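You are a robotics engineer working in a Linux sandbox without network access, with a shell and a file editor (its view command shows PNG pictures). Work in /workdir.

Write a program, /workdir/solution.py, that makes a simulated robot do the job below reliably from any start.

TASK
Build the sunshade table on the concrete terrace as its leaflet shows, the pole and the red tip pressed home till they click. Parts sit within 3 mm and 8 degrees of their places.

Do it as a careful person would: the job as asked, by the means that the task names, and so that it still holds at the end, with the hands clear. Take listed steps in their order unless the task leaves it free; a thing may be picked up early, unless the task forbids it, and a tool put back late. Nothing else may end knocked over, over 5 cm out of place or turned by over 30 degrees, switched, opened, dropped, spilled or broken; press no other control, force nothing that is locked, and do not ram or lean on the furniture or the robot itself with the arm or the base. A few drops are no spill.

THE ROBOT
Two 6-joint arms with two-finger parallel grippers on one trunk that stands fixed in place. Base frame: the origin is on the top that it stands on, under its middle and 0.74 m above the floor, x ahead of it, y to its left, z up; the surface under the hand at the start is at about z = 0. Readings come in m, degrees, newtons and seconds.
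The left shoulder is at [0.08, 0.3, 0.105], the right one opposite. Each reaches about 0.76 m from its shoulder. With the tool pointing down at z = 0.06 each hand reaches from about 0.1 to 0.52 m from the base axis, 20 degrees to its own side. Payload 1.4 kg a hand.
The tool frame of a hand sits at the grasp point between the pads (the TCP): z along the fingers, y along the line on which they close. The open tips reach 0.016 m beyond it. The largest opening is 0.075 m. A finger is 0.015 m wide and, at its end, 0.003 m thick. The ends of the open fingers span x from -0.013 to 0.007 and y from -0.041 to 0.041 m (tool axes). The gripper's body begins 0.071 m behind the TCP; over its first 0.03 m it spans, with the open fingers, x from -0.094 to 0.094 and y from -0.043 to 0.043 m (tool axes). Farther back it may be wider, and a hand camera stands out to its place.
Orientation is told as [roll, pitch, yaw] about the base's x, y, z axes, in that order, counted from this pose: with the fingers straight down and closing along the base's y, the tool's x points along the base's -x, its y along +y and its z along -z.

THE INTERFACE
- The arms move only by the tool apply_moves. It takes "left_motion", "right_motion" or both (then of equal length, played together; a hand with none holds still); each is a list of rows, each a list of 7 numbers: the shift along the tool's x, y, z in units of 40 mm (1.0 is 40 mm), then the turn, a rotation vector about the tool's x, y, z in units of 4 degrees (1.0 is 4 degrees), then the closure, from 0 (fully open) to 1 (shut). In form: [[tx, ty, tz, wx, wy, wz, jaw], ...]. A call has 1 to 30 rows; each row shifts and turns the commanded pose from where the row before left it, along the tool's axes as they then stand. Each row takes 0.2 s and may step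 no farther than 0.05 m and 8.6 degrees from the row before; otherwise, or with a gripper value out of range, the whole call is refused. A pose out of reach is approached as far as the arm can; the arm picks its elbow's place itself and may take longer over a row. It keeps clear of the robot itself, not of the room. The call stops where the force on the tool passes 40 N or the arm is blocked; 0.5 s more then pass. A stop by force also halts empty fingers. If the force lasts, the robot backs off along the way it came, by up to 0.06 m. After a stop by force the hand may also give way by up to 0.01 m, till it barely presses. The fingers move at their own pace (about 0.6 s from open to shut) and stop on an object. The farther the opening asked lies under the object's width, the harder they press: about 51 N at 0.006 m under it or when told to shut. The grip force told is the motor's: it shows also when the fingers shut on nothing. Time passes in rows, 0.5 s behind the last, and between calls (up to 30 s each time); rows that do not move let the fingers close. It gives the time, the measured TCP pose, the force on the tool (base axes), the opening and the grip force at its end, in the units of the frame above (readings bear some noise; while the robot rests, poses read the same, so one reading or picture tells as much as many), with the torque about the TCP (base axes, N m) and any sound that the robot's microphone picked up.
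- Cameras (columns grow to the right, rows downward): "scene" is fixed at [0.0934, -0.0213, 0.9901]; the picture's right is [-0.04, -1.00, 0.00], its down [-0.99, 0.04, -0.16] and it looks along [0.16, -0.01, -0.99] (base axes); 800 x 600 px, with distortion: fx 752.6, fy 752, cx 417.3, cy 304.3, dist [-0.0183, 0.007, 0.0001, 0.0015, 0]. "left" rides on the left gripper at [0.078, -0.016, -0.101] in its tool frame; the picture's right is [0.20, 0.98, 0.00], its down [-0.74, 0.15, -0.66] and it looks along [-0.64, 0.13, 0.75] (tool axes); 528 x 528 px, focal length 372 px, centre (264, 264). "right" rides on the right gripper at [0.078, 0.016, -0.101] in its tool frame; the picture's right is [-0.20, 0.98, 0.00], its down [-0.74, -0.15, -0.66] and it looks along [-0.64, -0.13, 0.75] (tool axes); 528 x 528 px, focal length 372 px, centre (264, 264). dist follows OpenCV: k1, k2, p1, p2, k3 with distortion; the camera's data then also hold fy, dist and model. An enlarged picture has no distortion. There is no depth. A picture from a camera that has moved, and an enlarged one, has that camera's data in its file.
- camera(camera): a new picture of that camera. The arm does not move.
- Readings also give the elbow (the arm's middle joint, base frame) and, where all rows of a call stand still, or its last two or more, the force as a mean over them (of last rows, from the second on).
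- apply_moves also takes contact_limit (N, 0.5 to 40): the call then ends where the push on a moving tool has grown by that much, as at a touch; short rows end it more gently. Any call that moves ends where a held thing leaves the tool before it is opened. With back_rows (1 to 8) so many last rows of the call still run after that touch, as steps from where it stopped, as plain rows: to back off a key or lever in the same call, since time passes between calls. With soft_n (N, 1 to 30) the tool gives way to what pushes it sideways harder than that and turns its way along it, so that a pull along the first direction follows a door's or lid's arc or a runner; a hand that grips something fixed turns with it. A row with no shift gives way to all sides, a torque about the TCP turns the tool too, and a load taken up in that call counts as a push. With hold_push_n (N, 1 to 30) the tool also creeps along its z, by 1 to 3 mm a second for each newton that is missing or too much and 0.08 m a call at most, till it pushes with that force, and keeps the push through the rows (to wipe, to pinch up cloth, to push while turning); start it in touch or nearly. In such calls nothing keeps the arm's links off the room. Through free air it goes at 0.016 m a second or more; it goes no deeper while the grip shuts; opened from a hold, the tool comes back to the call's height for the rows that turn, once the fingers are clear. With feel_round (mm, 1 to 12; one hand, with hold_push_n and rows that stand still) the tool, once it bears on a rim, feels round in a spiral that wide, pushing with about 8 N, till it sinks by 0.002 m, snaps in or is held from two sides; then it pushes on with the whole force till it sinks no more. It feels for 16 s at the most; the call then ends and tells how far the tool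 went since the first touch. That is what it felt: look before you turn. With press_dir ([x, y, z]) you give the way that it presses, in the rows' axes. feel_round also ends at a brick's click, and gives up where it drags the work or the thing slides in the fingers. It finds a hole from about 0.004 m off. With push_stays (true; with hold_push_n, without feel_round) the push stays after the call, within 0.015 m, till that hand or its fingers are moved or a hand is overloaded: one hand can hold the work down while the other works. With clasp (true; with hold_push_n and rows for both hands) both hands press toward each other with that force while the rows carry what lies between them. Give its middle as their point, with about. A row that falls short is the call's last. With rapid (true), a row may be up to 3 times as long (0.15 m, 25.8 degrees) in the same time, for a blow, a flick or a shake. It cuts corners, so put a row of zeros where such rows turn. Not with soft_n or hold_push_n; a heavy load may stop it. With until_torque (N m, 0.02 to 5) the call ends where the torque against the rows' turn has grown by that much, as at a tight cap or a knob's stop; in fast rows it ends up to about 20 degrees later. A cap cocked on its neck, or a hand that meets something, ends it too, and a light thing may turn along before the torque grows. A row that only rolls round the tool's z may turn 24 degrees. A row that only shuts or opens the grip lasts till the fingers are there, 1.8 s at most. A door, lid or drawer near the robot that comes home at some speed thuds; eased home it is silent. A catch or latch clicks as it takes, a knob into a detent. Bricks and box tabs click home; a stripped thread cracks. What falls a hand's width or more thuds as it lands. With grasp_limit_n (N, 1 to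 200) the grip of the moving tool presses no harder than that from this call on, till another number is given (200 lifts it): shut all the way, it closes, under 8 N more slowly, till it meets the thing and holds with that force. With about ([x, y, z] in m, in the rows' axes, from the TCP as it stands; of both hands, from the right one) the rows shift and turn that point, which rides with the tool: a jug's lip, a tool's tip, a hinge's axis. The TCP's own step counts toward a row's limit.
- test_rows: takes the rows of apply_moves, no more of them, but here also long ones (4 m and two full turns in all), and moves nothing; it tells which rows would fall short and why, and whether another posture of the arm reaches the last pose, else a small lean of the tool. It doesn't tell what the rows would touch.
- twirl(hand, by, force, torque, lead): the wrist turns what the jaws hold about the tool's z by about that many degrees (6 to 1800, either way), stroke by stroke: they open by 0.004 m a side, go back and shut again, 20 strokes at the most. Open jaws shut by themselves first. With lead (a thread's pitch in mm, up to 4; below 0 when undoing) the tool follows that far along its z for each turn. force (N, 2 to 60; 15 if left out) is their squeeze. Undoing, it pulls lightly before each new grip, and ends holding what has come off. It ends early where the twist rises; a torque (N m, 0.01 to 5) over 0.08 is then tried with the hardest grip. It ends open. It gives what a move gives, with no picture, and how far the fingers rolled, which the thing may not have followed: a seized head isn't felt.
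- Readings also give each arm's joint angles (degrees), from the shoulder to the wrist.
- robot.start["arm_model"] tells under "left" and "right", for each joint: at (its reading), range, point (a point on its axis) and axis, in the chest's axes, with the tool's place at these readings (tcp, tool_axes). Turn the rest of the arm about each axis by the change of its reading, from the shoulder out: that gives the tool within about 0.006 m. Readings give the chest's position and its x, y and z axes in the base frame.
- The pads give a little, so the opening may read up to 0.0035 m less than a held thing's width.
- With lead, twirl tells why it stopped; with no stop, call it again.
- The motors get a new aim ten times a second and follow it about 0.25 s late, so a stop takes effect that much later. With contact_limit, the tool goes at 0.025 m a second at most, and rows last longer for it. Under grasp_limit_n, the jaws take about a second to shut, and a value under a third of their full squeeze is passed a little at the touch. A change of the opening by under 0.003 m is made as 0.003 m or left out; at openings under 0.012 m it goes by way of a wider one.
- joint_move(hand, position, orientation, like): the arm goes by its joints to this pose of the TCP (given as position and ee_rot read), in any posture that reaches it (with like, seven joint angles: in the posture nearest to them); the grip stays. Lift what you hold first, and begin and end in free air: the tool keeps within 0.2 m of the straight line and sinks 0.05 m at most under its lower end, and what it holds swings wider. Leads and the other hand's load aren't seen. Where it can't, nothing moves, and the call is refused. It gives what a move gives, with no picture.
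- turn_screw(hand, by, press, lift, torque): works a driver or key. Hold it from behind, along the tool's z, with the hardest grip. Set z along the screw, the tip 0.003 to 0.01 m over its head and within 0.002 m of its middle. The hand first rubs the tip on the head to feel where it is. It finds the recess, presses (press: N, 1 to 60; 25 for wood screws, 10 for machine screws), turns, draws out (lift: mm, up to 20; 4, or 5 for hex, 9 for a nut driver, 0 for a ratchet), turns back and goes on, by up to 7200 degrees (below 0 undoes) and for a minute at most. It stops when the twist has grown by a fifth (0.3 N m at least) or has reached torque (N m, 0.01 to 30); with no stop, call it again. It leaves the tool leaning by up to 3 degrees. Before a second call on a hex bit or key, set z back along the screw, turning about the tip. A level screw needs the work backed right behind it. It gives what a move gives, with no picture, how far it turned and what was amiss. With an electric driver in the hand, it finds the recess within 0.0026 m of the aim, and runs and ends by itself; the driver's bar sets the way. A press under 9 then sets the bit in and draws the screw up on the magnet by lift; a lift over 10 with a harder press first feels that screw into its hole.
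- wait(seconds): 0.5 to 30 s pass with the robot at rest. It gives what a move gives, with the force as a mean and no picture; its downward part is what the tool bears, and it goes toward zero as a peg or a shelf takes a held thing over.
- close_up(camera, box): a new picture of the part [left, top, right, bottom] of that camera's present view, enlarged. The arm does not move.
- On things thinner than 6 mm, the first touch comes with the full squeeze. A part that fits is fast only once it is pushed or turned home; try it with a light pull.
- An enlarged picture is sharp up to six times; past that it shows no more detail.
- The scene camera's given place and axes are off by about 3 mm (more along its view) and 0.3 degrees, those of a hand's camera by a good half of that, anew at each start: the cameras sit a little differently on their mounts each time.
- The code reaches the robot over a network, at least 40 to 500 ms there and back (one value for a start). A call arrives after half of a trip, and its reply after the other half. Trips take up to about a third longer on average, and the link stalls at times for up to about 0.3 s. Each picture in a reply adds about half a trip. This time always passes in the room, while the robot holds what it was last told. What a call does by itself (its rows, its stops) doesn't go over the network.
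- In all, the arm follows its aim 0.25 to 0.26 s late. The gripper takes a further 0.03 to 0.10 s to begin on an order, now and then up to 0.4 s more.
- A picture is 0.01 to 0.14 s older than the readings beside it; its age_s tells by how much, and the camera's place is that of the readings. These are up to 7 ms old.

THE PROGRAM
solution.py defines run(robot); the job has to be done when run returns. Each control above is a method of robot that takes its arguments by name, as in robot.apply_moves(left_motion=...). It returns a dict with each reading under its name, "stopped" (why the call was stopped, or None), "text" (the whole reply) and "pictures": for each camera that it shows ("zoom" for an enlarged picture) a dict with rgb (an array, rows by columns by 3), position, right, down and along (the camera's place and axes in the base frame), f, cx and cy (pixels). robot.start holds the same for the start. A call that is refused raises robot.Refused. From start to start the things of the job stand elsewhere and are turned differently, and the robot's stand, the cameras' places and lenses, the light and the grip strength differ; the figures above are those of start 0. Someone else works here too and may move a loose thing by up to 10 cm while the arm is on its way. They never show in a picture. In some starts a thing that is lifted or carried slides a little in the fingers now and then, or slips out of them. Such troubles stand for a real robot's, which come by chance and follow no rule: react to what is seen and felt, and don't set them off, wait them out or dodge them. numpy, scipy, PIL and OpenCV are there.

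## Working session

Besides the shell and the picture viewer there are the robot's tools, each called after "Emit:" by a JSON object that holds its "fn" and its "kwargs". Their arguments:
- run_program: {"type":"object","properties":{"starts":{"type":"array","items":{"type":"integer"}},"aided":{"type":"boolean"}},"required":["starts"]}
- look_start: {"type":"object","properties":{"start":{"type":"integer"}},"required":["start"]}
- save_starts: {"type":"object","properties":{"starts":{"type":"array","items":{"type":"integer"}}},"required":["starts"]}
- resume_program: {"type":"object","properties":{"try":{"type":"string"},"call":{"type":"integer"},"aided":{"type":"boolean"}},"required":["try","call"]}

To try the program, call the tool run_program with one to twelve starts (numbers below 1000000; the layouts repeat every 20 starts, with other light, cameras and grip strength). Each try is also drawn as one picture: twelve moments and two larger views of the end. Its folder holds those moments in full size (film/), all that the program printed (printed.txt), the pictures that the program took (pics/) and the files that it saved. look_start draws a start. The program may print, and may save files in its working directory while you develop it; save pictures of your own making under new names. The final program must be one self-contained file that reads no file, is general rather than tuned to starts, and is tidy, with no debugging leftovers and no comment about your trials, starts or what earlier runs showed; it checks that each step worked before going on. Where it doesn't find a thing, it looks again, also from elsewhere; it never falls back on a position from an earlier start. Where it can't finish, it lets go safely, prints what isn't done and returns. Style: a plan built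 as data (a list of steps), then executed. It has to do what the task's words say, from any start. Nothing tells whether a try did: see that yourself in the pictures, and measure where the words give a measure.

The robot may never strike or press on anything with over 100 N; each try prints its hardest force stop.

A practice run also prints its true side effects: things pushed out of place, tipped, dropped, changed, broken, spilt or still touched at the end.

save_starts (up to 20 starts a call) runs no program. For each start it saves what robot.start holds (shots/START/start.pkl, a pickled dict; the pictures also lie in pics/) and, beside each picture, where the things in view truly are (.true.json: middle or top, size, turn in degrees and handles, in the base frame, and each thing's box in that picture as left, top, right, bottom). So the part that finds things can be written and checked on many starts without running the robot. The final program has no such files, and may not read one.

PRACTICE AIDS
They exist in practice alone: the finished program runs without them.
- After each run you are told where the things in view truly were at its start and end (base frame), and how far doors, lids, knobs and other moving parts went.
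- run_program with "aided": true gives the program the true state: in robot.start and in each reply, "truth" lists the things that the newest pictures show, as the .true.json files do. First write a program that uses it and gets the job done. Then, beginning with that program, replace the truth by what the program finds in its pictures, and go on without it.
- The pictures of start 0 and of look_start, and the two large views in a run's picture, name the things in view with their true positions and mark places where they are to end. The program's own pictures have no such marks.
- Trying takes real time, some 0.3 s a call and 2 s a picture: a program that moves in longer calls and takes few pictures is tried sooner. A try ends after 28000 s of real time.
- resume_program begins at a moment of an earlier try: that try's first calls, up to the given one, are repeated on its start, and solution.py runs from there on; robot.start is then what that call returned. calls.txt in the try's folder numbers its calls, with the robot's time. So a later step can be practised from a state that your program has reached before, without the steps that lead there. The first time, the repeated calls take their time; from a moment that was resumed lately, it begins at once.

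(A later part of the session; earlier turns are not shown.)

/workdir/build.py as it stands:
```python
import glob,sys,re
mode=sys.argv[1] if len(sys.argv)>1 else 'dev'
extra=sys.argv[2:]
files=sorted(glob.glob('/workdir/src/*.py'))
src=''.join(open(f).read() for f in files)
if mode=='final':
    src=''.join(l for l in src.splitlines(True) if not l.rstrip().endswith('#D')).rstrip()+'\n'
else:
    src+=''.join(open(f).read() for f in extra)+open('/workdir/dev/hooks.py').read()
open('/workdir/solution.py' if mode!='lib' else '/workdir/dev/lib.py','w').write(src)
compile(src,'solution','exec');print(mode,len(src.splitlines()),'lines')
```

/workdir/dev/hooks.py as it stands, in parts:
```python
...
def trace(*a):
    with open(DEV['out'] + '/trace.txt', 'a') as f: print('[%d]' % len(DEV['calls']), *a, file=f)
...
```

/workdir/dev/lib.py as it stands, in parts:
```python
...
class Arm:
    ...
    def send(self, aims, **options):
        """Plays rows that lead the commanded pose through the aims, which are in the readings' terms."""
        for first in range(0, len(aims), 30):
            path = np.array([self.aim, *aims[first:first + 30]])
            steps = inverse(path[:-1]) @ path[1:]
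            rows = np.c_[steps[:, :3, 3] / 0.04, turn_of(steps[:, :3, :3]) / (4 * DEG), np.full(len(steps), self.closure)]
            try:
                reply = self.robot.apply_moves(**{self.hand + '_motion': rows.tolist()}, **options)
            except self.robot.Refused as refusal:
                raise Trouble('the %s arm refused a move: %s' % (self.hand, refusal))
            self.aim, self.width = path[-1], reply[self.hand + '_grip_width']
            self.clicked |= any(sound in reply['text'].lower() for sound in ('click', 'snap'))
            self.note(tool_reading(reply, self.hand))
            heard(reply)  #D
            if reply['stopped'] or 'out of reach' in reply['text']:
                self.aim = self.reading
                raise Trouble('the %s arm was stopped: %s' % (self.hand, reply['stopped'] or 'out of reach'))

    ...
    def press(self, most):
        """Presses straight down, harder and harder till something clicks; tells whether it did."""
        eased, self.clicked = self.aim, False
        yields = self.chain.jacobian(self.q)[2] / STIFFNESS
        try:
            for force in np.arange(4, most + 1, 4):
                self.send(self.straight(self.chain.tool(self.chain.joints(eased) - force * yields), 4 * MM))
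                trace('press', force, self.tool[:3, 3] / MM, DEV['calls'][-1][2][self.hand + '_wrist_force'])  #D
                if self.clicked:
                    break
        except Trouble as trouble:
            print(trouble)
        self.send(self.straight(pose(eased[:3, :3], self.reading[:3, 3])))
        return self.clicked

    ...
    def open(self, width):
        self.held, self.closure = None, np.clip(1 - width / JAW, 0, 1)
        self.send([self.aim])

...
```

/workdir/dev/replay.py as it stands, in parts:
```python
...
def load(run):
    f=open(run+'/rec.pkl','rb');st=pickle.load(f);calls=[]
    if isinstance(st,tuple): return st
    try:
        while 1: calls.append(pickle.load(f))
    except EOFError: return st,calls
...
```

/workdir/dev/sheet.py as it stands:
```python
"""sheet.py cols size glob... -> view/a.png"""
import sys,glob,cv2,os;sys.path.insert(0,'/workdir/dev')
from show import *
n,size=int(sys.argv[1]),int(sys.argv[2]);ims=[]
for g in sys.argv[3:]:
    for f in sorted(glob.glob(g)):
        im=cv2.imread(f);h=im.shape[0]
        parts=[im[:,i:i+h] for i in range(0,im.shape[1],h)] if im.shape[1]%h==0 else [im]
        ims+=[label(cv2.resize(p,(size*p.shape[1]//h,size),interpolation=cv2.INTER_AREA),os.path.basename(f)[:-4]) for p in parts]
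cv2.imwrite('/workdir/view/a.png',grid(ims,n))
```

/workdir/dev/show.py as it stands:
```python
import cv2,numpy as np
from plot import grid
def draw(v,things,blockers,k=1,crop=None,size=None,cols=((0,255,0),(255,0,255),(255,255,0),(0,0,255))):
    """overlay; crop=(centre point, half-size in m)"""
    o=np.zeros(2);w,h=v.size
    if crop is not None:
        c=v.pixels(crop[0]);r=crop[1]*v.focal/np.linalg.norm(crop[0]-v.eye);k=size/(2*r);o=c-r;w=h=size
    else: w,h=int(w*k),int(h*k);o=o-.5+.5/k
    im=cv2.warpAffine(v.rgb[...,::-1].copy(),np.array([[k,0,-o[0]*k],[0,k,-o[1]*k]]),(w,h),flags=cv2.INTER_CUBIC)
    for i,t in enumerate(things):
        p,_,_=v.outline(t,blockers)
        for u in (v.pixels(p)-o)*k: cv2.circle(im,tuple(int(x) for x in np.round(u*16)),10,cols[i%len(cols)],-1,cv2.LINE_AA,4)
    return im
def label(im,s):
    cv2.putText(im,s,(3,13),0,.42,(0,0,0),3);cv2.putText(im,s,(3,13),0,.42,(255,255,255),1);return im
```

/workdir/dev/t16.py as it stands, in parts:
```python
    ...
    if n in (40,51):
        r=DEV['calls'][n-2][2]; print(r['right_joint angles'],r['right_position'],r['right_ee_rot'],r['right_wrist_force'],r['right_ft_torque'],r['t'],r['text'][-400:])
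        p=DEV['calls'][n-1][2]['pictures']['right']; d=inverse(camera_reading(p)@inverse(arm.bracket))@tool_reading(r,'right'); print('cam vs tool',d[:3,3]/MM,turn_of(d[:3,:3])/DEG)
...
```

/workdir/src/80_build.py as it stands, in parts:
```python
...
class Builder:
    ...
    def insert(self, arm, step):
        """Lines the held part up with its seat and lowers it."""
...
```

```bash
cd /workdir; for s in 0 1 2 5 7 8; do echo "--- $s"; grep -E "TRUE|NOT SEAT|TEXT" runs/018_start$s/log.txt | grep -vE "stool|sleeve|table top" | cut -c1-190; done; for s in 0 1 2 5 7 8; do grep press runs/018_start$s/trace.txt | awk '{printf "%s:%s/%s ", $3,$6,$NF}'; echo; done
```

```text
--- 0
[289 67s] TEXT ['heard: snap'] None
[296 70s]   TRUE bamboo pole [ 0.  0. 84.] {'yaw': 50.0, 'tilt': 0} terrace [330.  20.  15.] {'yaw': -90.0, 'tilt': 0}
[646 131s]   TRUE large canopy [ -1.  -1. 109.] {'yaw': -89.0, 'tilt': 0} terrace [331.  20.  15.] {'yaw': -90.0, 'tilt': 0}
[729 146s] NOT SEATED
[729 146s]   TRUE small canopy [ -1.   1. 132.] {'yaw': 151.0, 'tilt': 0} terrace [330.  20.  15.] {'yaw': -90.0, 'tilt': 0}
[957 174s] TEXT ['stops so far: 1, the hardest at 41 N', 'stopped in row 1 (left hand): the force on the tool passed its limit at 41 N (the readings are from after the stop); the commanded p
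[958 174s] TEXT ['stops so far: 1, the hardest at 41 N'] None
[959 174s] TEXT ['stops so far: 1, the hardest at 41 N'] None
[960 174s] TEXT ['stops so far: 1, the hardest at 41 N'] None
[961 174s] TEXT ['stops so far: 1, the hardest at 41 N'] None
[962 175s] TEXT ['stops so far: 1, the hardest at 41 N'] None
[963 175s] TEXT ['stops so far: 1, the hardest at 41 N'] None
[964 175s] TEXT ['stops so far: 1, the hardest at 41 N'] None
[965 175s] TEXT ['stops so far: 1, the hardest at 41 N'] None
[966 176s] TEXT ['stops so far: 1, the hardest at 41 N'] None
[967 176s] TEXT ['stops so far: 1, the hardest at 41 N'] None
--- 1
[316 66s] TEXT ['heard: snap'] None
[322 70s]   TRUE bamboo pole [ 0.  0. 84.] {'yaw': 80.0, 'tilt': 0} terrace [330. -30.  15.] {'yaw': -90.0, 'tilt': 0}
[652 129s]   TRUE large canopy [  1.  -1. 109.] {'yaw': -50.0, 'tilt': 0} terrace [330. -30.  15.] {'yaw': -90.0, 'tilt': 0}
[704 143s] NOT SEATED
[704 143s]   TRUE small canopy [ -1.  -1. 132.] {'yaw': -130.0, 'tilt': 0} terrace [330. -30.  15.] {'yaw': -90.0, 'tilt': 0}
[862 156s] TEXT ['heard: thud'] None
--- 2
[271 69s] TEXT ['heard: snap'] None
[280 73s]   TRUE bamboo pole [ 0.  0. 84.] {'yaw': 10.0, 'tilt': 0} terrace [280. -30.  15.] {'yaw': -90.0, 'tilt': 0}
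[624 143s] NOT SEATED
[624 143s]   TRUE large canopy [  1.  -1. 109.] {'yaw': -50.0, 'tilt': 0} terrace [279. -31.  15.] {'yaw': -90.0, 'tilt': 0}
[693 156s] NOT SEATED
[693 156s]   TRUE small canopy [  1.   1. 132.] {'yaw': 70.0, 'tilt': 0} terrace [279. -31.  15.] {'yaw': -90.0, 'tilt': 0}
[847 254s] TEXT ['heard: snap'] None
[854 258s]   TRUE red tip [  0.   0. 158.] {'yaw': -18.0, 'tilt': 2} terrace [280. -30.  15.] {'yaw': -90.0, 'tilt': 0}
--- 5
[293 74s] TEXT ['heard: snap'] None
[300 78s]   TRUE bamboo pole [ 0.  0. 84.] {'yaw': 80.0, 'tilt': 0} terrace [330.  20.  15.] {'yaw': -90.0, 'tilt': 0}
[691 154s]   TRUE large canopy [  1.  -1. 109.] {'yaw': -51.0, 'tilt': 0} terrace [330.  20.  15.] {'yaw': -90.0, 'tilt': 0}
[772 170s] NOT SEATED
[772 170s]   TRUE small canopy [  1.  -1. 132.] {'yaw': -50.0, 'tilt': 0} terrace [330.  21.  15.] {'yaw': -90.0, 'tilt': 0}
[881 180s] TEXT ['heard: thud'] None
--- 7
[226 63s] TEXT ['heard: snap'] None
[232 65s]   TRUE bamboo pole [ 0.  0. 84.] {'yaw': 40.0, 'tilt': 0} terrace [230.  20.  15.] {'yaw': -90.0, 'tilt': 0}
[531 111s]   TRUE large canopy [  1.  -2. 109.] {'yaw': -51.0, 'tilt': 0} terrace [229.  20.  15.] {'yaw': -90.0, 'tilt': 0}
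[730 142s] NOT SEATED
[730 142s]   TRUE small canopy [ -1.   0. 132.] {'yaw': 109.0, 'tilt': 0} terrace [229.  20.  15.] {'yaw': -90.0, 'tilt': 0}
--- 8
[246 65s] TEXT ['heard: snap'] None
[253 69s]   TRUE bamboo pole [ 0.  0. 84.] {'yaw': 50.0, 'tilt': 0} terrace [330.  70.  15.] {'yaw': -90.0, 'tilt': 0}
[659 138s]   TRUE large canopy [ -1.  -1. 109.] {'yaw': -90.0, 'tilt': 0} terrace [330.  70.  15.] {'yaw': -90.0, 'tilt': 0}
[680 145s] TEXT ['stopped in row 5 (right hand): the held thing left the tool; the commanded pose is now the measured one'] stopped in row 5 (right hand): the held thing left the tool; the c
[745 159s]   TRUE small canopy [ -2.   0. 132.] {'yaw': -130.0, 'tilt': 0} terrace [330.  70.  15.] {'yaw': -90.0, 'tilt': 0}
4:149.9]/5.6] 8:149.4]/6.2] 12:148.8]/11.0] 16:148./13.5] 20:146.6]/17.6] 
4:146.6]/4.7] 8:145.8]/9.3] 12:145.4]/12.3] 16:143.6]/16.3] 
4:141.1]/4.6] 8:140.6]/8.8] 12:140.1]/11.6] 16:139.3]/14.7] 20:138.7]/20.2] 24:135.7]/22.2] 4:170.8]/1.6] 8:170.3]/5.9] 12:168.8]/10.4] 16:164.3]/10.3] 
4:148.4]/4.4] 8:147.9]/9.4] 12:146.8]/11.7] 
4:149.7]/5.0] 8:149.2]/7.1] 12:148.7]/11.1] 16:148.3]/14.3] 20:147.1]/17.4] 
4:148.9]/2.5] 8:148./6.7] 12:147.5]/10.6] 16:146.1]/13.4] 
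```

```bash
cd /workdir; sed -n '/===== red tip/,$p' runs/018_start0/log.txt | grep -v terrace | cut -c1-200; echo; sed -n '/===== red tip/,$p' runs/018_start2/log.txt | grep -v terrace | cut -c1-200
```

```text
[729 146s] ===== red tip onto the pole
[732 147s] plan red tip left 5.8
[735 147s]   relook [-1.2  0.7 -0.4]
[735 147s]   support red tip 0.93 0.88 94
[742 147s]   gripped left width 13.3 of 14.0 left 0.2
[750 147s]   support red tip 0.90 0.71 80
[750 147s]   in hand [-1.2 -0.1  0.8] [-0.   0.6  0.1] width 13.3
[758 149s]   support red tip 0.95 0.45 79
[758 149s]   in hand [-0.5  0.1  0.8] [-0.  -0.1  0. ] width 13.3
[761 152s]   line up [ 0.4 -0.6 10.7] tilt [-0.2  0.1] drift [-1.3  0.6 -0.5] ways [] [[97, 91], [75, 34]]
[764 152s]   line up [-1.2 -2.4 12.1] tilt [-0.1  0.4] drift [-2.9 -1.2  0.9] ways [] [[96, 29], [30, 79], [87, 43]]
[766 153s]   line up [ 0.4 -0.6 11.8] tilt [-0.  -0.2] drift [-1.3  0.6  0.5] ways [-82.8] [[97, 52], [74, 80], [65, 51], [74, 44]]
[768 153s]   line up [ 0.3 -0.2 13.1] tilt [0.1 0.2] drift [-1.5  1.1  1.9] ways [ -82.9 -143.7] [[96, 49], [54, 80], [42, 84], [24, 0], [69, 85]]
[793 154s]   measured [-1.1 -0.6 16.4] tilt [0.6 0.1] turn -0.1
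[793 154s]   support red tip 0.75 0.40 56
[793 154s]   entered, left 20.6
[793 154s] TROUBLE the red tip has not found its way in
[797 154s] ===== red tip onto the pole
[807 155s]   support red tip 0.97 0.42 79
[807 155s]   in hand [ 0. -0. -0.] [0. 0. 0.] width 13.3
[811 158s]   line up [-1.8 -1.   9.2] tilt [0.1 0. ] drift [-2.4 -1.4  0.4] ways [] [[96, 36], [82, 57]]
[814 158s]   line up [-1.7 -1.1  9.2] tilt [-0.   0.2] drift [-2.3 -1.5  0.4] ways [] [[97, 32], [83, 57], [80, 52]]
[817 159s]   line up [-0.8  1.5  9. ] tilt [ 0.1 -0.1] drift [-1.4  1.1  0.2] ways [-82.8 -89.8 -99. ] [[97, 70], [81, 79], [80, 88], [87, 67]]
[820 159s]   line up [-0.9  1.8  8.9] tilt [ 0.2 -0.1] drift [-1.6  1.4  0. ] ways [-89.8] [[97, 64], [81, 76], [82, 88], [0, 0], [67, 45]]
[820 159s] TROUBLE the red tip and its seat are not seen from two sides
[825 159s] ===== red tip onto the pole
[827 162s]   support red tip 0.92 0.55 80
[827 162s]   in hand [ 0.2 -0.  -0.2] [ 0.  -0.2 -0. ] width 13.3
[844 163s] plan red tip left 7.1
[848 163s]   relook [-1.5 -1.8 -0.7]
[848 163s]   support red tip 0.93 0.81 94
[860 163s]   gripped left width 13.3 of 14.0 left -0.1
[867 164s]   support red tip 0.93 0.47 77
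[867 164s]   in hand [-1.7 -0.   0.8] [-0.   0.2  0.5] width 13.3
[872 166s]   support red tip 0.94 0.29 80
[872 166s]   support red tip 0.94 0.29 79
[872 167s]   support red tip 0.94 0.29 79
[872 167s] TROUBLE the red tip is not seen in the fingers
[874 167s] ===== red tip onto the pole
[882 167s]   support red tip 0.98 0.40 79
[882 167s]   in hand [-0.5  0.1  0.7] [-0.   0.1  0. ] width 13.3
[886 170s]   line up [-1.2  0.6  9. ] tilt [-0.2  0.2] drift [-2.1  1.7 -1.2] ways [] [[96, 85], [92, 62]]
[889 170s]   line up [-0.2 -0.1  9.4] tilt [-0.2  0.3] drift [-1.2  1.  -0.8] ways [-74.3 -85.5] [[95, 85], [91, 87], [85, 89]]
[892 171s]   line up [-0.4  0.2  9.4] tilt [0.1 0.2] drift [-1.5  1.3 -0.9] ways [ -74.3  -85.5 -140.8] [[96, 85], [91, 87], [86, 89], [75, 94]]
[936 172s]   measured [1.3 0.6 3.4] tilt [0.6 0.2] turn 0.2
[936 172s]   support red tip 0.65 0.28 46
[936 172s]   entered, left 1.0
[936 172s] TROUBLE the red tip has not found its way in
[940 172s] ===== red tip onto the pole
[943 174s]   support red tip 0.58 0.28 69
[943 174s]   support red tip 0.99 0.24 61
[943 174s]   support red tip 0.88 0.36 47
[943 174s]   in hand [-6.4  0.7  3.6] [-0.1 54.4 -0.3] width 13.0
[957 174s] TEXT ['stops so far: 1, the hardest at 41 N', 'stopped in row 1 (left hand): the force on the tool passed its limit at 41 N (the readings are from after the stop); the commanded pose is now
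[957 174s] TROUBLE the left arm was stopped: stopped in row 1 (left hand): the force on the tool passed its limit at 41 N (the readings are from after the stop); the commanded pose is now the measured
[958 174s] TEXT ['stops so far: 1, the hardest at 41 N'] None
[959 174s] TEXT ['stops so far: 1, the hardest at 41 N'] None
[960 174s] TEXT ['stops so far: 1, the hardest at 41 N'] None
[961 174s] TEXT ['stops so far: 1, the hardest at 41 N'] None
[961 174s] ===== red tip onto the pole
[961 175s] TROUBLE there is no room to put the red tip down
[962 175s] TEXT ['stops so far: 1, the hardest at 41 N'] None
[963 175s] TEXT ['stops so far: 1, the hardest at 41 N'] None
[964 175s] TEXT ['stops so far: 1, the hardest at 41 N'] None
[965 175s] TEXT ['stops so far: 1, the hardest at 41 N'] None
[966 176s] TEXT ['stops so far: 1, the hardest at 41 N'] None
[967 176s] TEXT ['stops so far: 1, the hardest at 41 N'] None

[693 156s] ===== red tip onto the pole
[698 159s] plan red tip right 13.8
[704 176s]   relook [-0.1  0.1 -0. ]
[704 176s]   support red tip 0.83 0.90 80
[710 176s] TROUBLE the right arm was stopped: out of reach
[714 176s] ===== red tip onto the pole
[718 180s] plan red tip right 14.3
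[722 195s]   relook [-0.2  0.   0. ]
[722 195s]   support red tip 0.83 0.90 80
[726 195s] TROUBLE the right arm was stopped: out of reach
[728 195s] ===== red tip onto the pole
[732 200s] plan red tip right 15.5
[736 219s]   relook [ 0.2  0.  -0. ]
[736 219s]   support red tip 0.84 0.89 80
[742 219s] TROUBLE the right arm was stopped: out of reach
[746 219s] ===== red tip onto the pole
[750 223s] plan red tip right 14.3
[754 238s]   relook [-0.3  0.3  0.1]
[754 238s]   support red tip 0.82 0.98 82
[762 238s]   gripped right width 13.2 of 14.0 left 0.1
[769 239s]   support red tip 0.82 0.56 63
[769 239s]   in hand [-0.5 -0.7  0.1] [-0.1  1.1 -0.1] width 13.2
[773 241s]   support red tip 0.74 0.69 63
[773 241s]   in hand [-0.2 -0.1  0.3] [-0.1 -0.6 -0.2] width 13.2
[777 243s]   line up [ 0.8 -0.5 11.3] tilt [-0.8  0.9] drift [-0.5 -0.   0.5] ways [80.8] [[75, 59], [86, 92]]
[780 243s]   line up [ 0.9 -0.4 11.4] tilt [-0.9  1.3] drift [-0.5 -0.   0.8] ways [ 80.8 147.5] [[76, 60], [87, 94], [88, 89]]
[815 244s]   measured [-1.3  0.5  4.7] tilt [ 0.1 -0.2] turn 0.2
[815 244s]   support red tip 0.79 0.91 51
[815 244s]   entered, left 0.8
[822 244s]   lowered, left 0.8 drop 0 lever 165
[828 251s]   measured [-0.2  0.4  3.3] tilt [ 0.7 -0.4] turn 0.0
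[828 251s]   support red tip 0.88 0.74 76
[836 254s]   relook [ 0.4  0.9 -0.2]
[836 254s]   support red tip 0.83 0.87 80
[842 254s]   gripped right width 13.2 of 14.0 left -0.2
[842 254s]   lever 20
[847 254s] TEXT ['heard: snap'] None
[854 258s]   measured [-0.3  0.7 -1.6] tilt [ 0.7 -0.4] turn 0.0
[854 258s]   support red tip 0.74 0.87 59
```

```bash
cd /workdir; python3 dev/sheet.py 5 256 'runs/018_start0/snap/0768_line*' 'runs/018_start0/snap/0820_line*' 'runs/018_start0/snap/0793_me*' 'runs/018_start0/snap/0872_held*' 'runs/018_start0/snap/0936_me*' 'runs/018_start0/snap/0943_held*' 'runs/018_start2/snap/0815_me*' 'runs/018_start2/snap/0828_me*' 'runs/018_start2/snap/0854_me*'  'runs/018_start0/snap/0729_me*' 'runs/018_start0/snap/0646_me*'; for s in 0 1 2 5 7 8; do grep -B3 -E "TRUE (large|small)" runs/018_start$s/log.txt | grep -E "measured" | cut -c1-100; done
```

```text
[646 131s]   measured [-0.1 -0.2 -2. ] tilt [ 0.2 -0. ] turn 0.7
[729 146s]   measured [-0.2 -0.1 -3.2] tilt [0.2 0. ] turn 0.1
[652 129s]   measured [-0.1  0.1 -2. ] tilt [0.  0.6] turn 1.2
[704 143s]   measured [-0.3  0.2 -3.4] tilt [-1.3 -0.6] turn -0.3
[624 143s]   measured [-0.6  0.3 -2.7] tilt [0.  0.3] turn 1.4
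[693 156s]   measured [-0.2  0.1 -3. ] tilt [ 0.7 -0.3] turn 1.4
[691 154s]   measured [ 0.3 -0.4 -2.3] tilt [0.2 0.1] turn -1.2
[772 170s]   measured [ 1.1 -1.2 -3.1] tilt [-0.5 -0.3] turn 0.4
[531 111s]   measured [ 0.1 -0.  -2.5] tilt [0.3 0.1] turn -1.1
[730 142s]   measured [ 0.2 -0.7 -3.9] tilt [-0.7 -0.5] turn -2.0
[659 138s]   measured [-0.1  0.2 -1.8] tilt [0.2 0.4] turn -2.0
[745 159s]   measured [-0.2 -0.4 -1.7] tilt [1.1 0.1] turn 0.2
```

View /workdir/view/a.png

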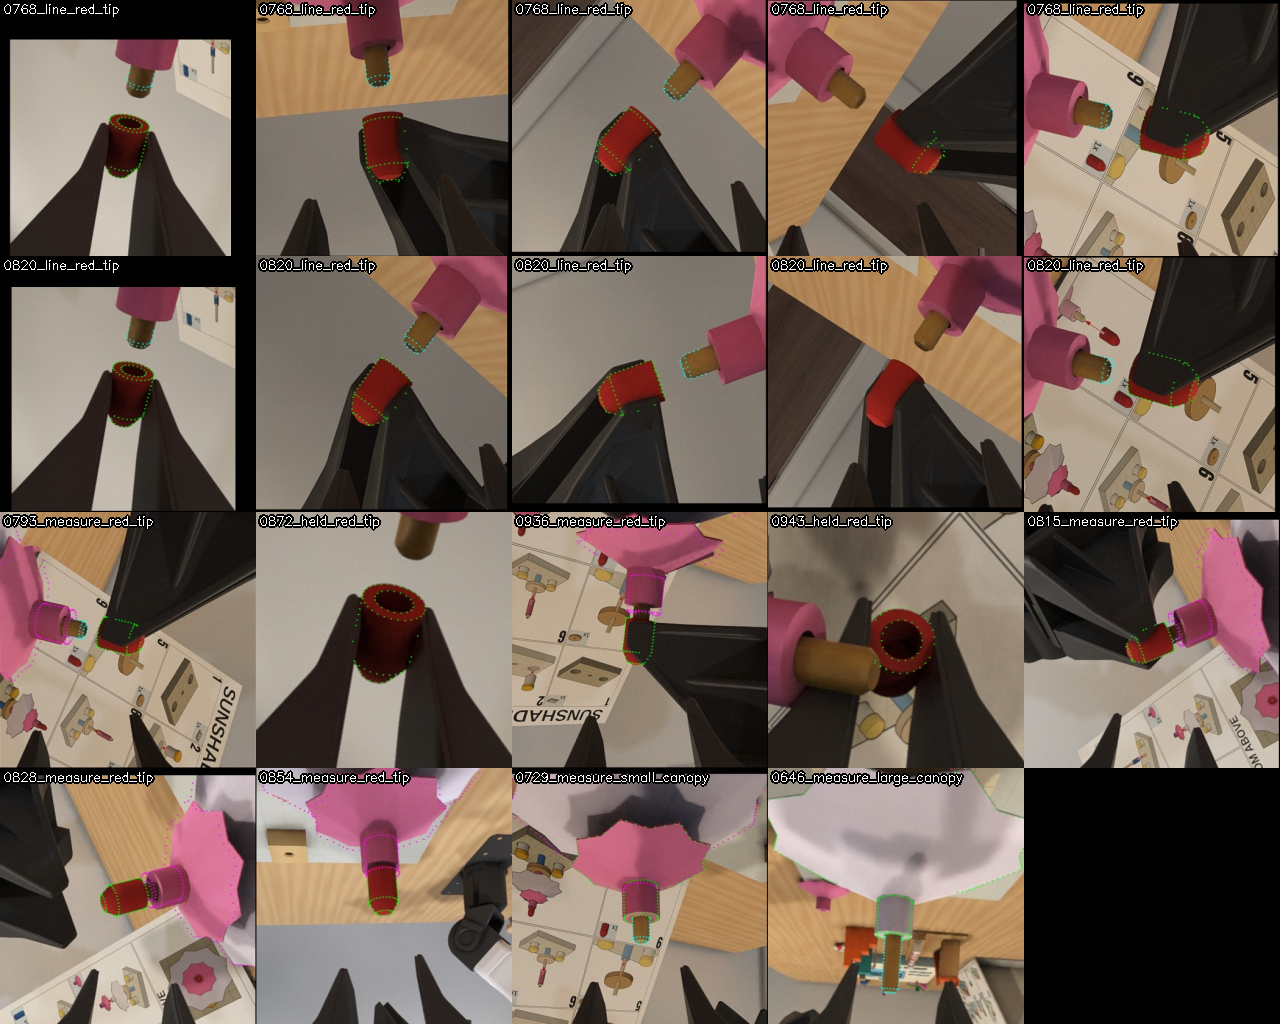

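```bash
cd /workdir; for s in 0 1 2 5 7 8; do echo "--- $s"; sed '/===== red tip/,$d' runs/018_start$s/log.txt | grep -vE "terrace \[|support" | grep -B4 TROUBLE | cut -c1-175; done
```

```text
--- 0
[484 107s]   in hand [ 0.1 -0.1 -0.1] [ 0. -0. -0.] width 14.2
[486 109s]   line up [-2.  -0.8  9.7] tilt [ 0.6 -0. ] drift [-2.1  0.7 -0.2] ways [-136.1  147.3] [[100, 82], [91, 77]]
[516 109s]   measured [ 0.6 -0.7 94. ] tilt [0.1 0.1] turn -0.1
[516 109s]   entered, left 6.6
[516 109s] TROUBLE the long pink sleeve has not found its way in
--- 1
[119 43s]   via [ 248.1 -174.1   17.8] [0.6 0.8 0.1] left 10.9, onward 9.2
[123 44s]   relook [-1.4 -0.4 -0. ]
[130 44s]   gripped left width 26.7 of 28.0 left -0.8
[136 44s]   in hand [-1.4  0.3  0.4] [ 0.4 -0.1  2.8] width 26.7
[136 44s] TROUBLE there is no room to put the stool down
[138 45s] ===== stool into the right well
[141 45s] TROUBLE the stool sits badly in the fingers
[143 45s] ===== stool into the right well
[144 45s] TROUBLE the stool sits badly in the fingers
--
[183 51s]   in hand [ 0.1 -0.1 -0.1] [-0.  -0.1 -0.2] width 26.7
[201 53s] plan stool left 5.7
[204 53s]   relook [0.1 1.6 1. ]
[213 53s]   gripped left width 26.7 of 28.0 left -1.0
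[219 56s] TROUBLE the stool is not seen in the fingers
--
[356 78s]   line up [ 0.5 -1.4 10.2] tilt [0.2 0.3] drift [-0.6 -0.7  0.4] ways [91.1] [[100, 0], [94, 79]]
[359 81s]   line up [ 0.6 -1.4 10.4] tilt [0.2 0.3] drift [-0.5 -0.8  0.6] ways [ 91.1 156.8] [[100, 0], [94, 83], [94, 84]]
[381 82s]   measured [ -0.8   0.3 126.5] tilt [-1.  -0.2] turn -0.1
[381 82s]   entered, left -1.2
[381 82s] TROUBLE the short blue sleeve has not found its way in
--- 2
[469 112s]   in hand [-0.4  0.4  0.5] [-0.2 -0.   0.3] width 14.7
[471 113s]   line up [ 0.2 -0.7 12.7] tilt [0.3 0.7] drift [-1.3 -0.4 -0.1] ways [-137.2  117. ] [[90, 82], [63, 82]]
[485 114s]   measured [ 0.3 -0.8 93.8] tilt [ 0.6 -0.4] turn -0.2
[485 114s]   entered, left 7.0
[485 114s] TROUBLE the long pink sleeve has not found its way in
--- 5
[330 87s]   line up [-0.3 -0.5 12.2] tilt [1.6 0.3] drift [ 0.2 -0.1  1.6] ways [-88.] [[98, 0], [81, 87]]
[334 91s]   line up [-0.3 -1.2 12.3] tilt [ 1.4 -0.1] drift [ 0.1 -0.9  1.8] ways [ -88.1 -155.7] [[98, 0], [81, 87], [100, 90]]
[360 91s]   measured [ -6.2  -2.8 134.1] tilt [0.1 1. ] turn -0.0
[360 91s]   entered, left 6.4
[360 91s] TROUBLE the short blue sleeve has not found its way in
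--
[458 102s] ===== table top onto the pole
[463 106s] plan round table top left 5.0
[466 106s]   relook [0.6 0.2 0.3]
[471 106s]   gripped left width 51.0 of 55.6 left 0.3
[472 106s] TROUBLE the fingers did not close on the round table top
--- 7
[558 117s]   line up [ 0.6  2.1 12.1] tilt [0.3 0.1] drift [0.7 0.5 0.4] ways [85.] [[78, 100], [79, 88]]
[561 119s]   line up [ 1.   2.8 12.4] tilt [0.2 0.1] drift [1.  1.  0.8] ways [ 84.9 140.4] [[77, 100], [71, 88], [78, 86]]
[585 119s]   measured [ 3.  -2.1 24. ] tilt [-0.1  0.3] turn 0.7
[585 119s]   entered, left 6.1
[585 119s] TROUBLE the small canopy has not found its way in
--
[599 123s]   line up [-1.4  1.1  9.2] tilt [0.  0.5] drift [-0.1 -0.4 -0.1] ways [147.3] [[77, 100], [61, 89]]
[601 124s]   line up [-0.4  1.3  9.3] tilt [0.1 0.8] drift [ 0.9 -0.2  0.1] ways [147.2  85.5] [[77, 0], [65, 88], [84, 84]]
[632 125s]   measured [-0.3 -0.6 24.6] tilt [-0.1 -0.2] turn 1.3
[632 125s]   entered, left 4.7
[632 125s] TROUBLE the small canopy has not found its way in
--- 8
[552 123s]   line up [ 1.   1.5 11.9] tilt [-0.1 -0.2] drift [ 0.8  0.9 -1. ] ways [-73.7] [[75, 0], [90, 89]]
[556 124s]   line up [ 0.6  2.7 12.1] tilt [-0.2 -0.3] drift [ 0.4  2.1 -0.9] ways [ -73.5 -139.8] [[75, 0], [91, 89], [84, 82]]
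[588 125s]   measured [-1.  -1.3 43.1] tilt [-0.2 -0.2] turn 0.6
[588 125s]   entered, left 4.0
[588 125s] TROUBLE the large canopy has not found its way in
--
[668 144s]   relook [ 0.8  0.3 -1. ]
[673 144s]   gripped right width 17.2 of 16.0 left -0.5
[679 144s]   in hand [-0.1  0.   0.1] [ 1.2 -0.5  1. ] width 17.2
[680 145s] TEXT ['stopped in row 5 (right hand): the held thing left the tool; the commanded pose is now the measured one'] stopped in row 5 (right hand): the held thing left 
[680 145s] TROUBLE the right arm was stopped: stopped in row 5 (right hand): the held thing left the tool; the commanded pose is now the measured one
```

```bash
cd /workdir; for s in 0 1 2 5 7 8; do echo "--- $s"; sed '/===== red tip/,$d' runs/018_start$s/log.txt | awk '/=====/{printf "\n%s %s:",$4,$5} /measured/{m=$0; sub(/.*measured /,"",m); sub(/ turn.*/,"",m)} /entered/{printf " %s L%s",m,$NF} /lowered/{printf " low %s d%s",$5,$7}' | tr -s ' '; echo; done
```

```text
--- 0

stool into: [0.1 0.1 6. ] tilt [-0. -0.4] L-1.0 low -0.2 d0
stool into: [0.6 0.2 6.3] tilt [-0.3 0.5] L0.2 low 0.9 d0
pole into: [-0.4 -0.3 5.4] tilt [-0.3 0.2] L-1.6 low -0.0 d0
short sleeve: [ 0.4 0.2 125.5] tilt [ 1.1 -0.1] L-1.2 low 0.5 d0
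table top: [ 0.1 0.1 93.9] tilt [0.2 0.8] L-1.6 low -0.1 d0
long sleeve: [ 0.6 -0.7 94. ] tilt [0.1 0.1] L6.6
long sleeve: [-0.2 0.5 86.4] tilt [-0.8 0.2] L-1.7 low 0.1 d0
large canopy: [ 0.4 -0.1 41.9] tilt [ 1.4 -0.2] L4.2 low 42.1 d0
small canopy: [-0.1 -0.7 18.3] tilt [0.1 0.2] L0.6 low 0.1 d0
--- 1

stool into: [-0.1 -0. 6.9] tilt [-0.1 0.2] L1.0 low -0.6 d0
stool into:
stool into:
stool into:
stool into:
stool into: [-0.7 0.1 3.2] tilt [-0.3 0.8] L0.7 low -0.8 d0
pole into: [-0.4 -0.4 9. ] tilt [0.1 0.6] L0.7 low 1.0 d0
short sleeve: [ -0.8 0.3 126.5] tilt [-1. -0.2] L-1.2
short sleeve: [ -0.3 0.5 126.3] tilt [-0.5 -0.4] L-0.2 low 0.2 d0
table top: [-0. 0.5 91.9] tilt [-0.7 0.4] L-3.7 low -0.6 d32
long sleeve: [ 0.5 0.1 86.7] tilt [-0.5 0.4] L-1.4 low 0.7 d0
large canopy: [ 1.3 -0. 35.7] tilt [ 0.2 -0.5] L-2.3 low 0.5 d0
small canopy: [ 0.2 -0.3 16.7] tilt [-0.3 -0.3] L-0.4 low 1.0 d-0
--- 2

stool into: [-0. -0.2 6.7] tilt [0.3 0.2] L0.9 low -0.3 d0
stool into: [ 0.3 -0. 6.9] tilt [-0.5 -0.4] L-0.2 low 0.8 d0
pole into: [ 0.2 -0.2 4.2] tilt [-0.2 0.4] L0.2 low 0.9 d0
short sleeve: [ -0. 0.3 126.8] tilt [ 0.7 -0.2] L-0.2 low 0.4 d7
table top: [ 0.1 0.6 95.4] tilt [0. 0.] L0.3 low 0.0 d0
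long sleeve: [ 0.3 -0.8 93.8] tilt [ 0.6 -0.4] L7.0
long sleeve: [ 0.2 -0.2 88.3] tilt [ 1.3 -3. ] L-0.1 low -0.3 d0
large canopy: [ 0.7 -0.3 36.6] tilt [-0.7 0.5] L-0.9 low 0.2 d0
small canopy: [ 0.2 -0.3 16.9] tilt [-1.1 -0.5] L-0.1 low 0.0 d0
--- 5

stool into: [0.5 0.5 7.9] tilt [-0.7 0.1] L0.6 low -0.4 d0
stool into: [0.7 0.1 1.2] tilt [-0.1 0.4] L-6.2 low 0.3 d0
pole into: [0.5 0.1 6.3] tilt [0.3 0.2] L-0.1 low 0.3 d0
short sleeve: [ -6.2 -2.8 134.1] tilt [0.1 1. ] L6.4
short sleeve: [ 0.3 -0.3 126.3] tilt [ 0.2 -0.2] L0.3 low -0.1 d0
table top:
table top: [ 0.1 0.5 90.7] tilt [-0.6 0.4] L-2.8 low -0.3 d32
long sleeve: [ 0.2 0.6 90.6] tilt [-0.6 0. ] L0.6 low 0.9 d0
large canopy: [-0.4 0.9 38.6] tilt [ 0.4 -1. ] L0.2 low 0.7 d0
small canopy: [-0.1 0. 18.9] tilt [-0.3 0.9] L-0.4 low -0.3 d0
--- 7

stool into: [0.9 0.9 6.8] tilt [-0.2 0.5] L0.7 low 0.6 d0
stool into: [-0.1 0.6 5.4] tilt [-0.4 -0.2] L-1.0 low 0.9 d0
pole into: [-0.3 0.4 4.6] tilt [-0.2 0.4] L-0.6 low 0.3 d0
short sleeve: [ -0.2 -0.3 126.3] tilt [0.5 0.2] L0.1 low -0.3 d14
table top: [-0.6 0.2 96.4] tilt [-0.1 0.6] L0.5 low -0.2 d0
long sleeve: [ 0. -0.2 88.7] tilt [-1. 0.6] L0.8 low -0.9 d0
large canopy: [-0.7 -0.5 38.8] tilt [ 0.8 -0.4] L0.9 low 38.5 d0
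small canopy: [ 3. -2.1 24. ] tilt [-0.1 0.3] L6.1
small canopy: [-0.3 -0.6 24.6] tilt [-0.1 -0.2] L4.7
small canopy: [-0.3 -0.7 16. ] tilt [ 0.3 -0.6] L-0.4 low 0.3 d0
--- 8

stool into: [ 0.1 -0.5 7.5] tilt [0.2 0.6] L0.4 low -0.4 d0
stool into: [ 0.5 -0.1 5.7] tilt [-0.5 0.3] L-0.0 low 0.9 d0
pole into: [ 0.3 -0. 8.5] tilt [-0.3 0.8] L1.0 low 0.8 d0
short sleeve: [ -0.5 0.6 126.8] tilt [0.9 0.3] L-0.2 low -0.3 d0
table top: [ 0.6 -0.2 99.4] tilt [-0.5 0.4] L0.9 low 0.1 d0
long sleeve: [ 0.5 -0.1 90.8] tilt [1.5 0.6] L0.8 low 0.4 d0
large canopy: [-1. -1.3 43.1] tilt [-0.2 -0.2] L4.0
large canopy: [ 0.8 -0.1 36.6] tilt [-0.4 -0.7] L-0.5 low -2.0 d0
small canopy:
small canopy: [ 0. 0.8 16.7] tilt [-0.1 -0.7] L0.4 low 0.1 d0
```

```bash
cd /workdir; grep -h gripped runs/018_start*/log.txt | awk '{a[$8]=a[$8] " " $6} END{for(k in a) print k":"a[k]}'; python3 - <<'E'
import sys;sys.path.insert(0,'dev')
from replay import *
np.set_printoptions(precision=1,suppress=True,linewidth=200)
st,calls=load('runs/018_start2')
for i in (709,725,741): 
    n,k,r=calls[i];print([l for l in r['text'].splitlines() if not l.startswith(('t:','left','right','chest'))],r['right_joint angles'],r['right_position'],r['right_ee_rot'])
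for run,a,b in (('0',503,516),('7',505,524)):
    st,calls=load('runs/018_start'+run);tr=dict((int(l[1:l.index(']')]),l.strip()) for l in open('runs/018_start%s/trace.txt'%run))
    for i in range(a,b):
        n,k,r=calls[i]
        if n=='apply_moves':
            h=[x for x in k if 'motion' in x][0][:-7];print(tr.get(i+1,i+1),r[h+'_wrist_force'])
E
```

```text
55.6: 53.9 54.9 55.0 51.0 55.3 51.4 55.1
28.0: 27.0 26.7 26.7 27.0 26.7 26.7 26.7 26.6 26.8 26.9 26.9 27.0 26.6 26.8 27.0 26.8
16.0: 14.2 14.2 17.4 17.1 14.6 14.6 17.0 17.0 15.0 15.0 17.4 17.2 15.0 15.0 16.5 16.7 14.9 14.5 16.3 17.3 17.3 14.3 14.3 17.2 17.2 16.9
14.0: 13.3 13.3 13.0 13.0 13.2 13.2 13.4 13.4 13.4 13.3 13.5
8.0: 6.7 6.8 6.6 6.6 6.8 6.5
[] [74.0, -29.3, 0.0, 150.9, 22.4, 104.0, 16.1] [0.1525, -0.0802, 0.04] [-1.9, -38.2, 54.0]
[] [74.1, -29.5, 0.0, 150.9, 22.1, 104.4, 16.5] [0.1533, -0.0794, 0.0415] [-1.7, -38.8, 53.4]
[] [73.7, -28.4, 0.0, 150.7, 21.8, 103.5, 16.0] [0.1529, -0.078, 0.0391] [-1.5, -38.0, 53.9]
[504] glide [-0.4 -0.2 -6.8] [-0.5  0.7  0.1] [-0.7, -1.3, 2.0]
[505] glide [-0.2 -0.7 -6.9] [-0.5  0.7  0.1] [-0.4, -0.2, 4.9]
[506] glide [-0.6 -0.5 -6.6] [-0.6  0.8  0.1] [-1.9, 0.0, 1.4]
[507] glide [-0.8 -0.5 -6.7] [-0.6  0.8  0.2] [-0.3, -0.4, 2.4]
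[508] glide [-0.8 -0.5 -6.7] [-0.6  0.8  0.2] [0.4, -0.4, 4.5]
[509] glide [-0.6 -0.2 -6.7] [-0.4  0.7  0.2] [-0.1, -0.5, 0.4]
[510] glide [-0.5 -0.4 -6.6] [-0.4  0.7  0.1] [-0.1, 0.0, 3.2]
[511] glide [-0.3 -0.7 -6.6] [-0.5  0.5 -0. ] [-1.2, -0.7, 1.7]
[512] glide [-0.5 -0.6 -6.6] [-0.4  0.5  0.1] [-0.1, -1.0, 2.1]
[513] glide [-0.3 -0.6 -6.6] [-0.4  0.5  0.1] [-0.1, 0.7, 3.6]
514 [0.1, 0.3, 0.7]
[506] glide [ 0.1 -0.  -6.4] [ 0.4 -0.3 -0.3] [0.3, 0.8, 0.5]
[507] glide [-0.  -0.2 -4.2] [ 0.4 -0.3 -0.3] [0.4, 0.9, 0.8]
[508] glide [ 0. -0. -2.] [ 0.5 -0.3 -0.4] [0.4, 0.3, 1.1]
[509] glide [-0.3 -0.7 -1.5] [ 0.2 -0.1 -0.3] [0.2, 0.4, 0.9]
[510] glide [ 0.  -0.6 -1.4] [-0.  -0.1 -0.4] [1.0, 1.0, 1.6]
[511] glide [-0.1 -0.7 -1.3] [-0.2  0.  -0.4] [0.5, 0.8, 2.2]
[512] glide [-0.1 -0.7 -1.3] [-0.2  0.  -0.4] [-0.1, 0.5, 1.5]
[513] glide [-0.1 -0.5 -1.2] [-0.3  0.1 -0.3] [1.3, 1.3, 1.9]
[514] glide [-0.  -0.5 -1.2] [-0.7  0.3 -0.4] [0.3, 1.5, 1.5]
[515] glide [-0.1 -0.5 -1.1] [-0.7  0.3 -0.4] [0.2, 0.7, 3.1]
[516] glide [-0.4 -0.8 -1. ] [-1.   0.5 -0.3] [0.2, -0.2, 3.7]
[517] glide [-0.4 -0.7 -0.9] [-1.   0.5 -0.3] [0.5, -0.2, 2.0]
[519] glide [ -0.4  -0.4 -38.8] [-0.9  0.5 -0.4] [-0.6, -0.8, 1.7]
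[520] glide [ -0.5  -0.7 -38.7] [-1.   0.5 -0.2] [0.6, 0.1, 5.1]
[521] glide [ -0.5  -0.7 -38.7] [-1.   0.5 -0.2] [1.2, 1.3, 4.4]
[522] glide [ -0.8  -1.  -38.5] [-1.5  0.8  0.1] [-0.1, 0.2, 8.6]
523 [-1.0, -1.5, 1.3]
[524] glide [ 0.  0. 12.] [0. 0. 0.] [0.0, 0.0, -0.6]
```

```bash
cd /workdir; python3 dev/sheet.py 5 256 'runs/018_start5/snap/0334_line*' 'runs/018_start5/snap/0360_me*' 'runs/018_start5/snap/0466_be*' 'runs/018_start7/snap/0561_line*' 'runs/018_start7/snap/0585_me*' 'runs/018_start7/snap/0632_me*' 'runs/018_start8/snap/0668_be*' 'runs/018_start8/snap/0679_he*' 'runs/018_start1/snap/0219_he*' 'runs/018_start1/snap/0204_be*' 'runs/018_start0/snap/0516_me*'; grep -E "^\[3[3-6][0-9]\]" runs/018_start5/trace.txt | awk '{printf "%s ", $0} NR%3==0{print ""}' | tr -s ' '
```

```text
[337] glide [-0.2 0.6 -6.8] [ 0.1 -0.3 0.3] [338] glide [ 0.5 -0.7 -2.1] [-0.1 -0.4 0.2] [339] glide [ 0.6 -0.4 0.1] [-0. -0.3 0.3] 
[339] glide [ 0.6 -0.4 -11.9] [-0. -0.3 0.3] [340] glide [ 0.7 -0.4 -11.9] [-0. -0.3 0.3] [341] glide [ 0.3 0.1 -12. ] [ 0.1 -0.2 0.3] 
[342] glide [ 0.8 -0.2 -10.1] [ 0. -0.3 0.4] [343] glide [ 0.3 0.1 -10.2] [ 0.1 -0.2 0.3] [344] glide [ -0. 1.1 -10.4] [ 0.3 -0.1 0.4] 
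[345] glide [ 0.2 0.8 -9.2] [ 0.2 -0.2 0.5] [346] glide [ 0.2 1.2 -9.1] [ 0.2 -0.2 0.5] [347] glide [ 0.4 0.6 -6.9] [ 0. -0.2 0.7] 
[348] glide [-0.2 0.1 -7.3] [-0.1 0. 0.6] [349] glide [-0.9 0.8 -6.4] [0. 0.3 0.6] [350] glide [-0.8 0.6 -6.4] [0.3 0.4 0.6] 
[351] glide [-0.6 0.4 -6.3] [0.4 0.4 0.5] [352] glide [-0.7 0.6 -6.4] [0.4 0.4 0.4] [353] glide [-0.8 0.3 -6.3] [0.4 0.4 0.3] 
[354] glide [-0.9 0.2 -6.4] [0.6 0.5 0.3] [355] glide [-0.4 -0.1 -6.4] [0.7 0.6 0.1] [356] glide [-0.3 -0.3 -6.3] [ 0.6 0.5 -0. ] 
[357] glide [-0.3 0. -6.4] [ 0.8 0.6 -0. ] [361] glide [ 0. 0. 12.] [0. 0. 0.] [362] glide [ 0.4 -0.3 2.8] [-0.1 -0.1 0.1] 
[363] glide [ 0.6 -0.5 -1.2] [ 0. -0.1 0.1] 
```

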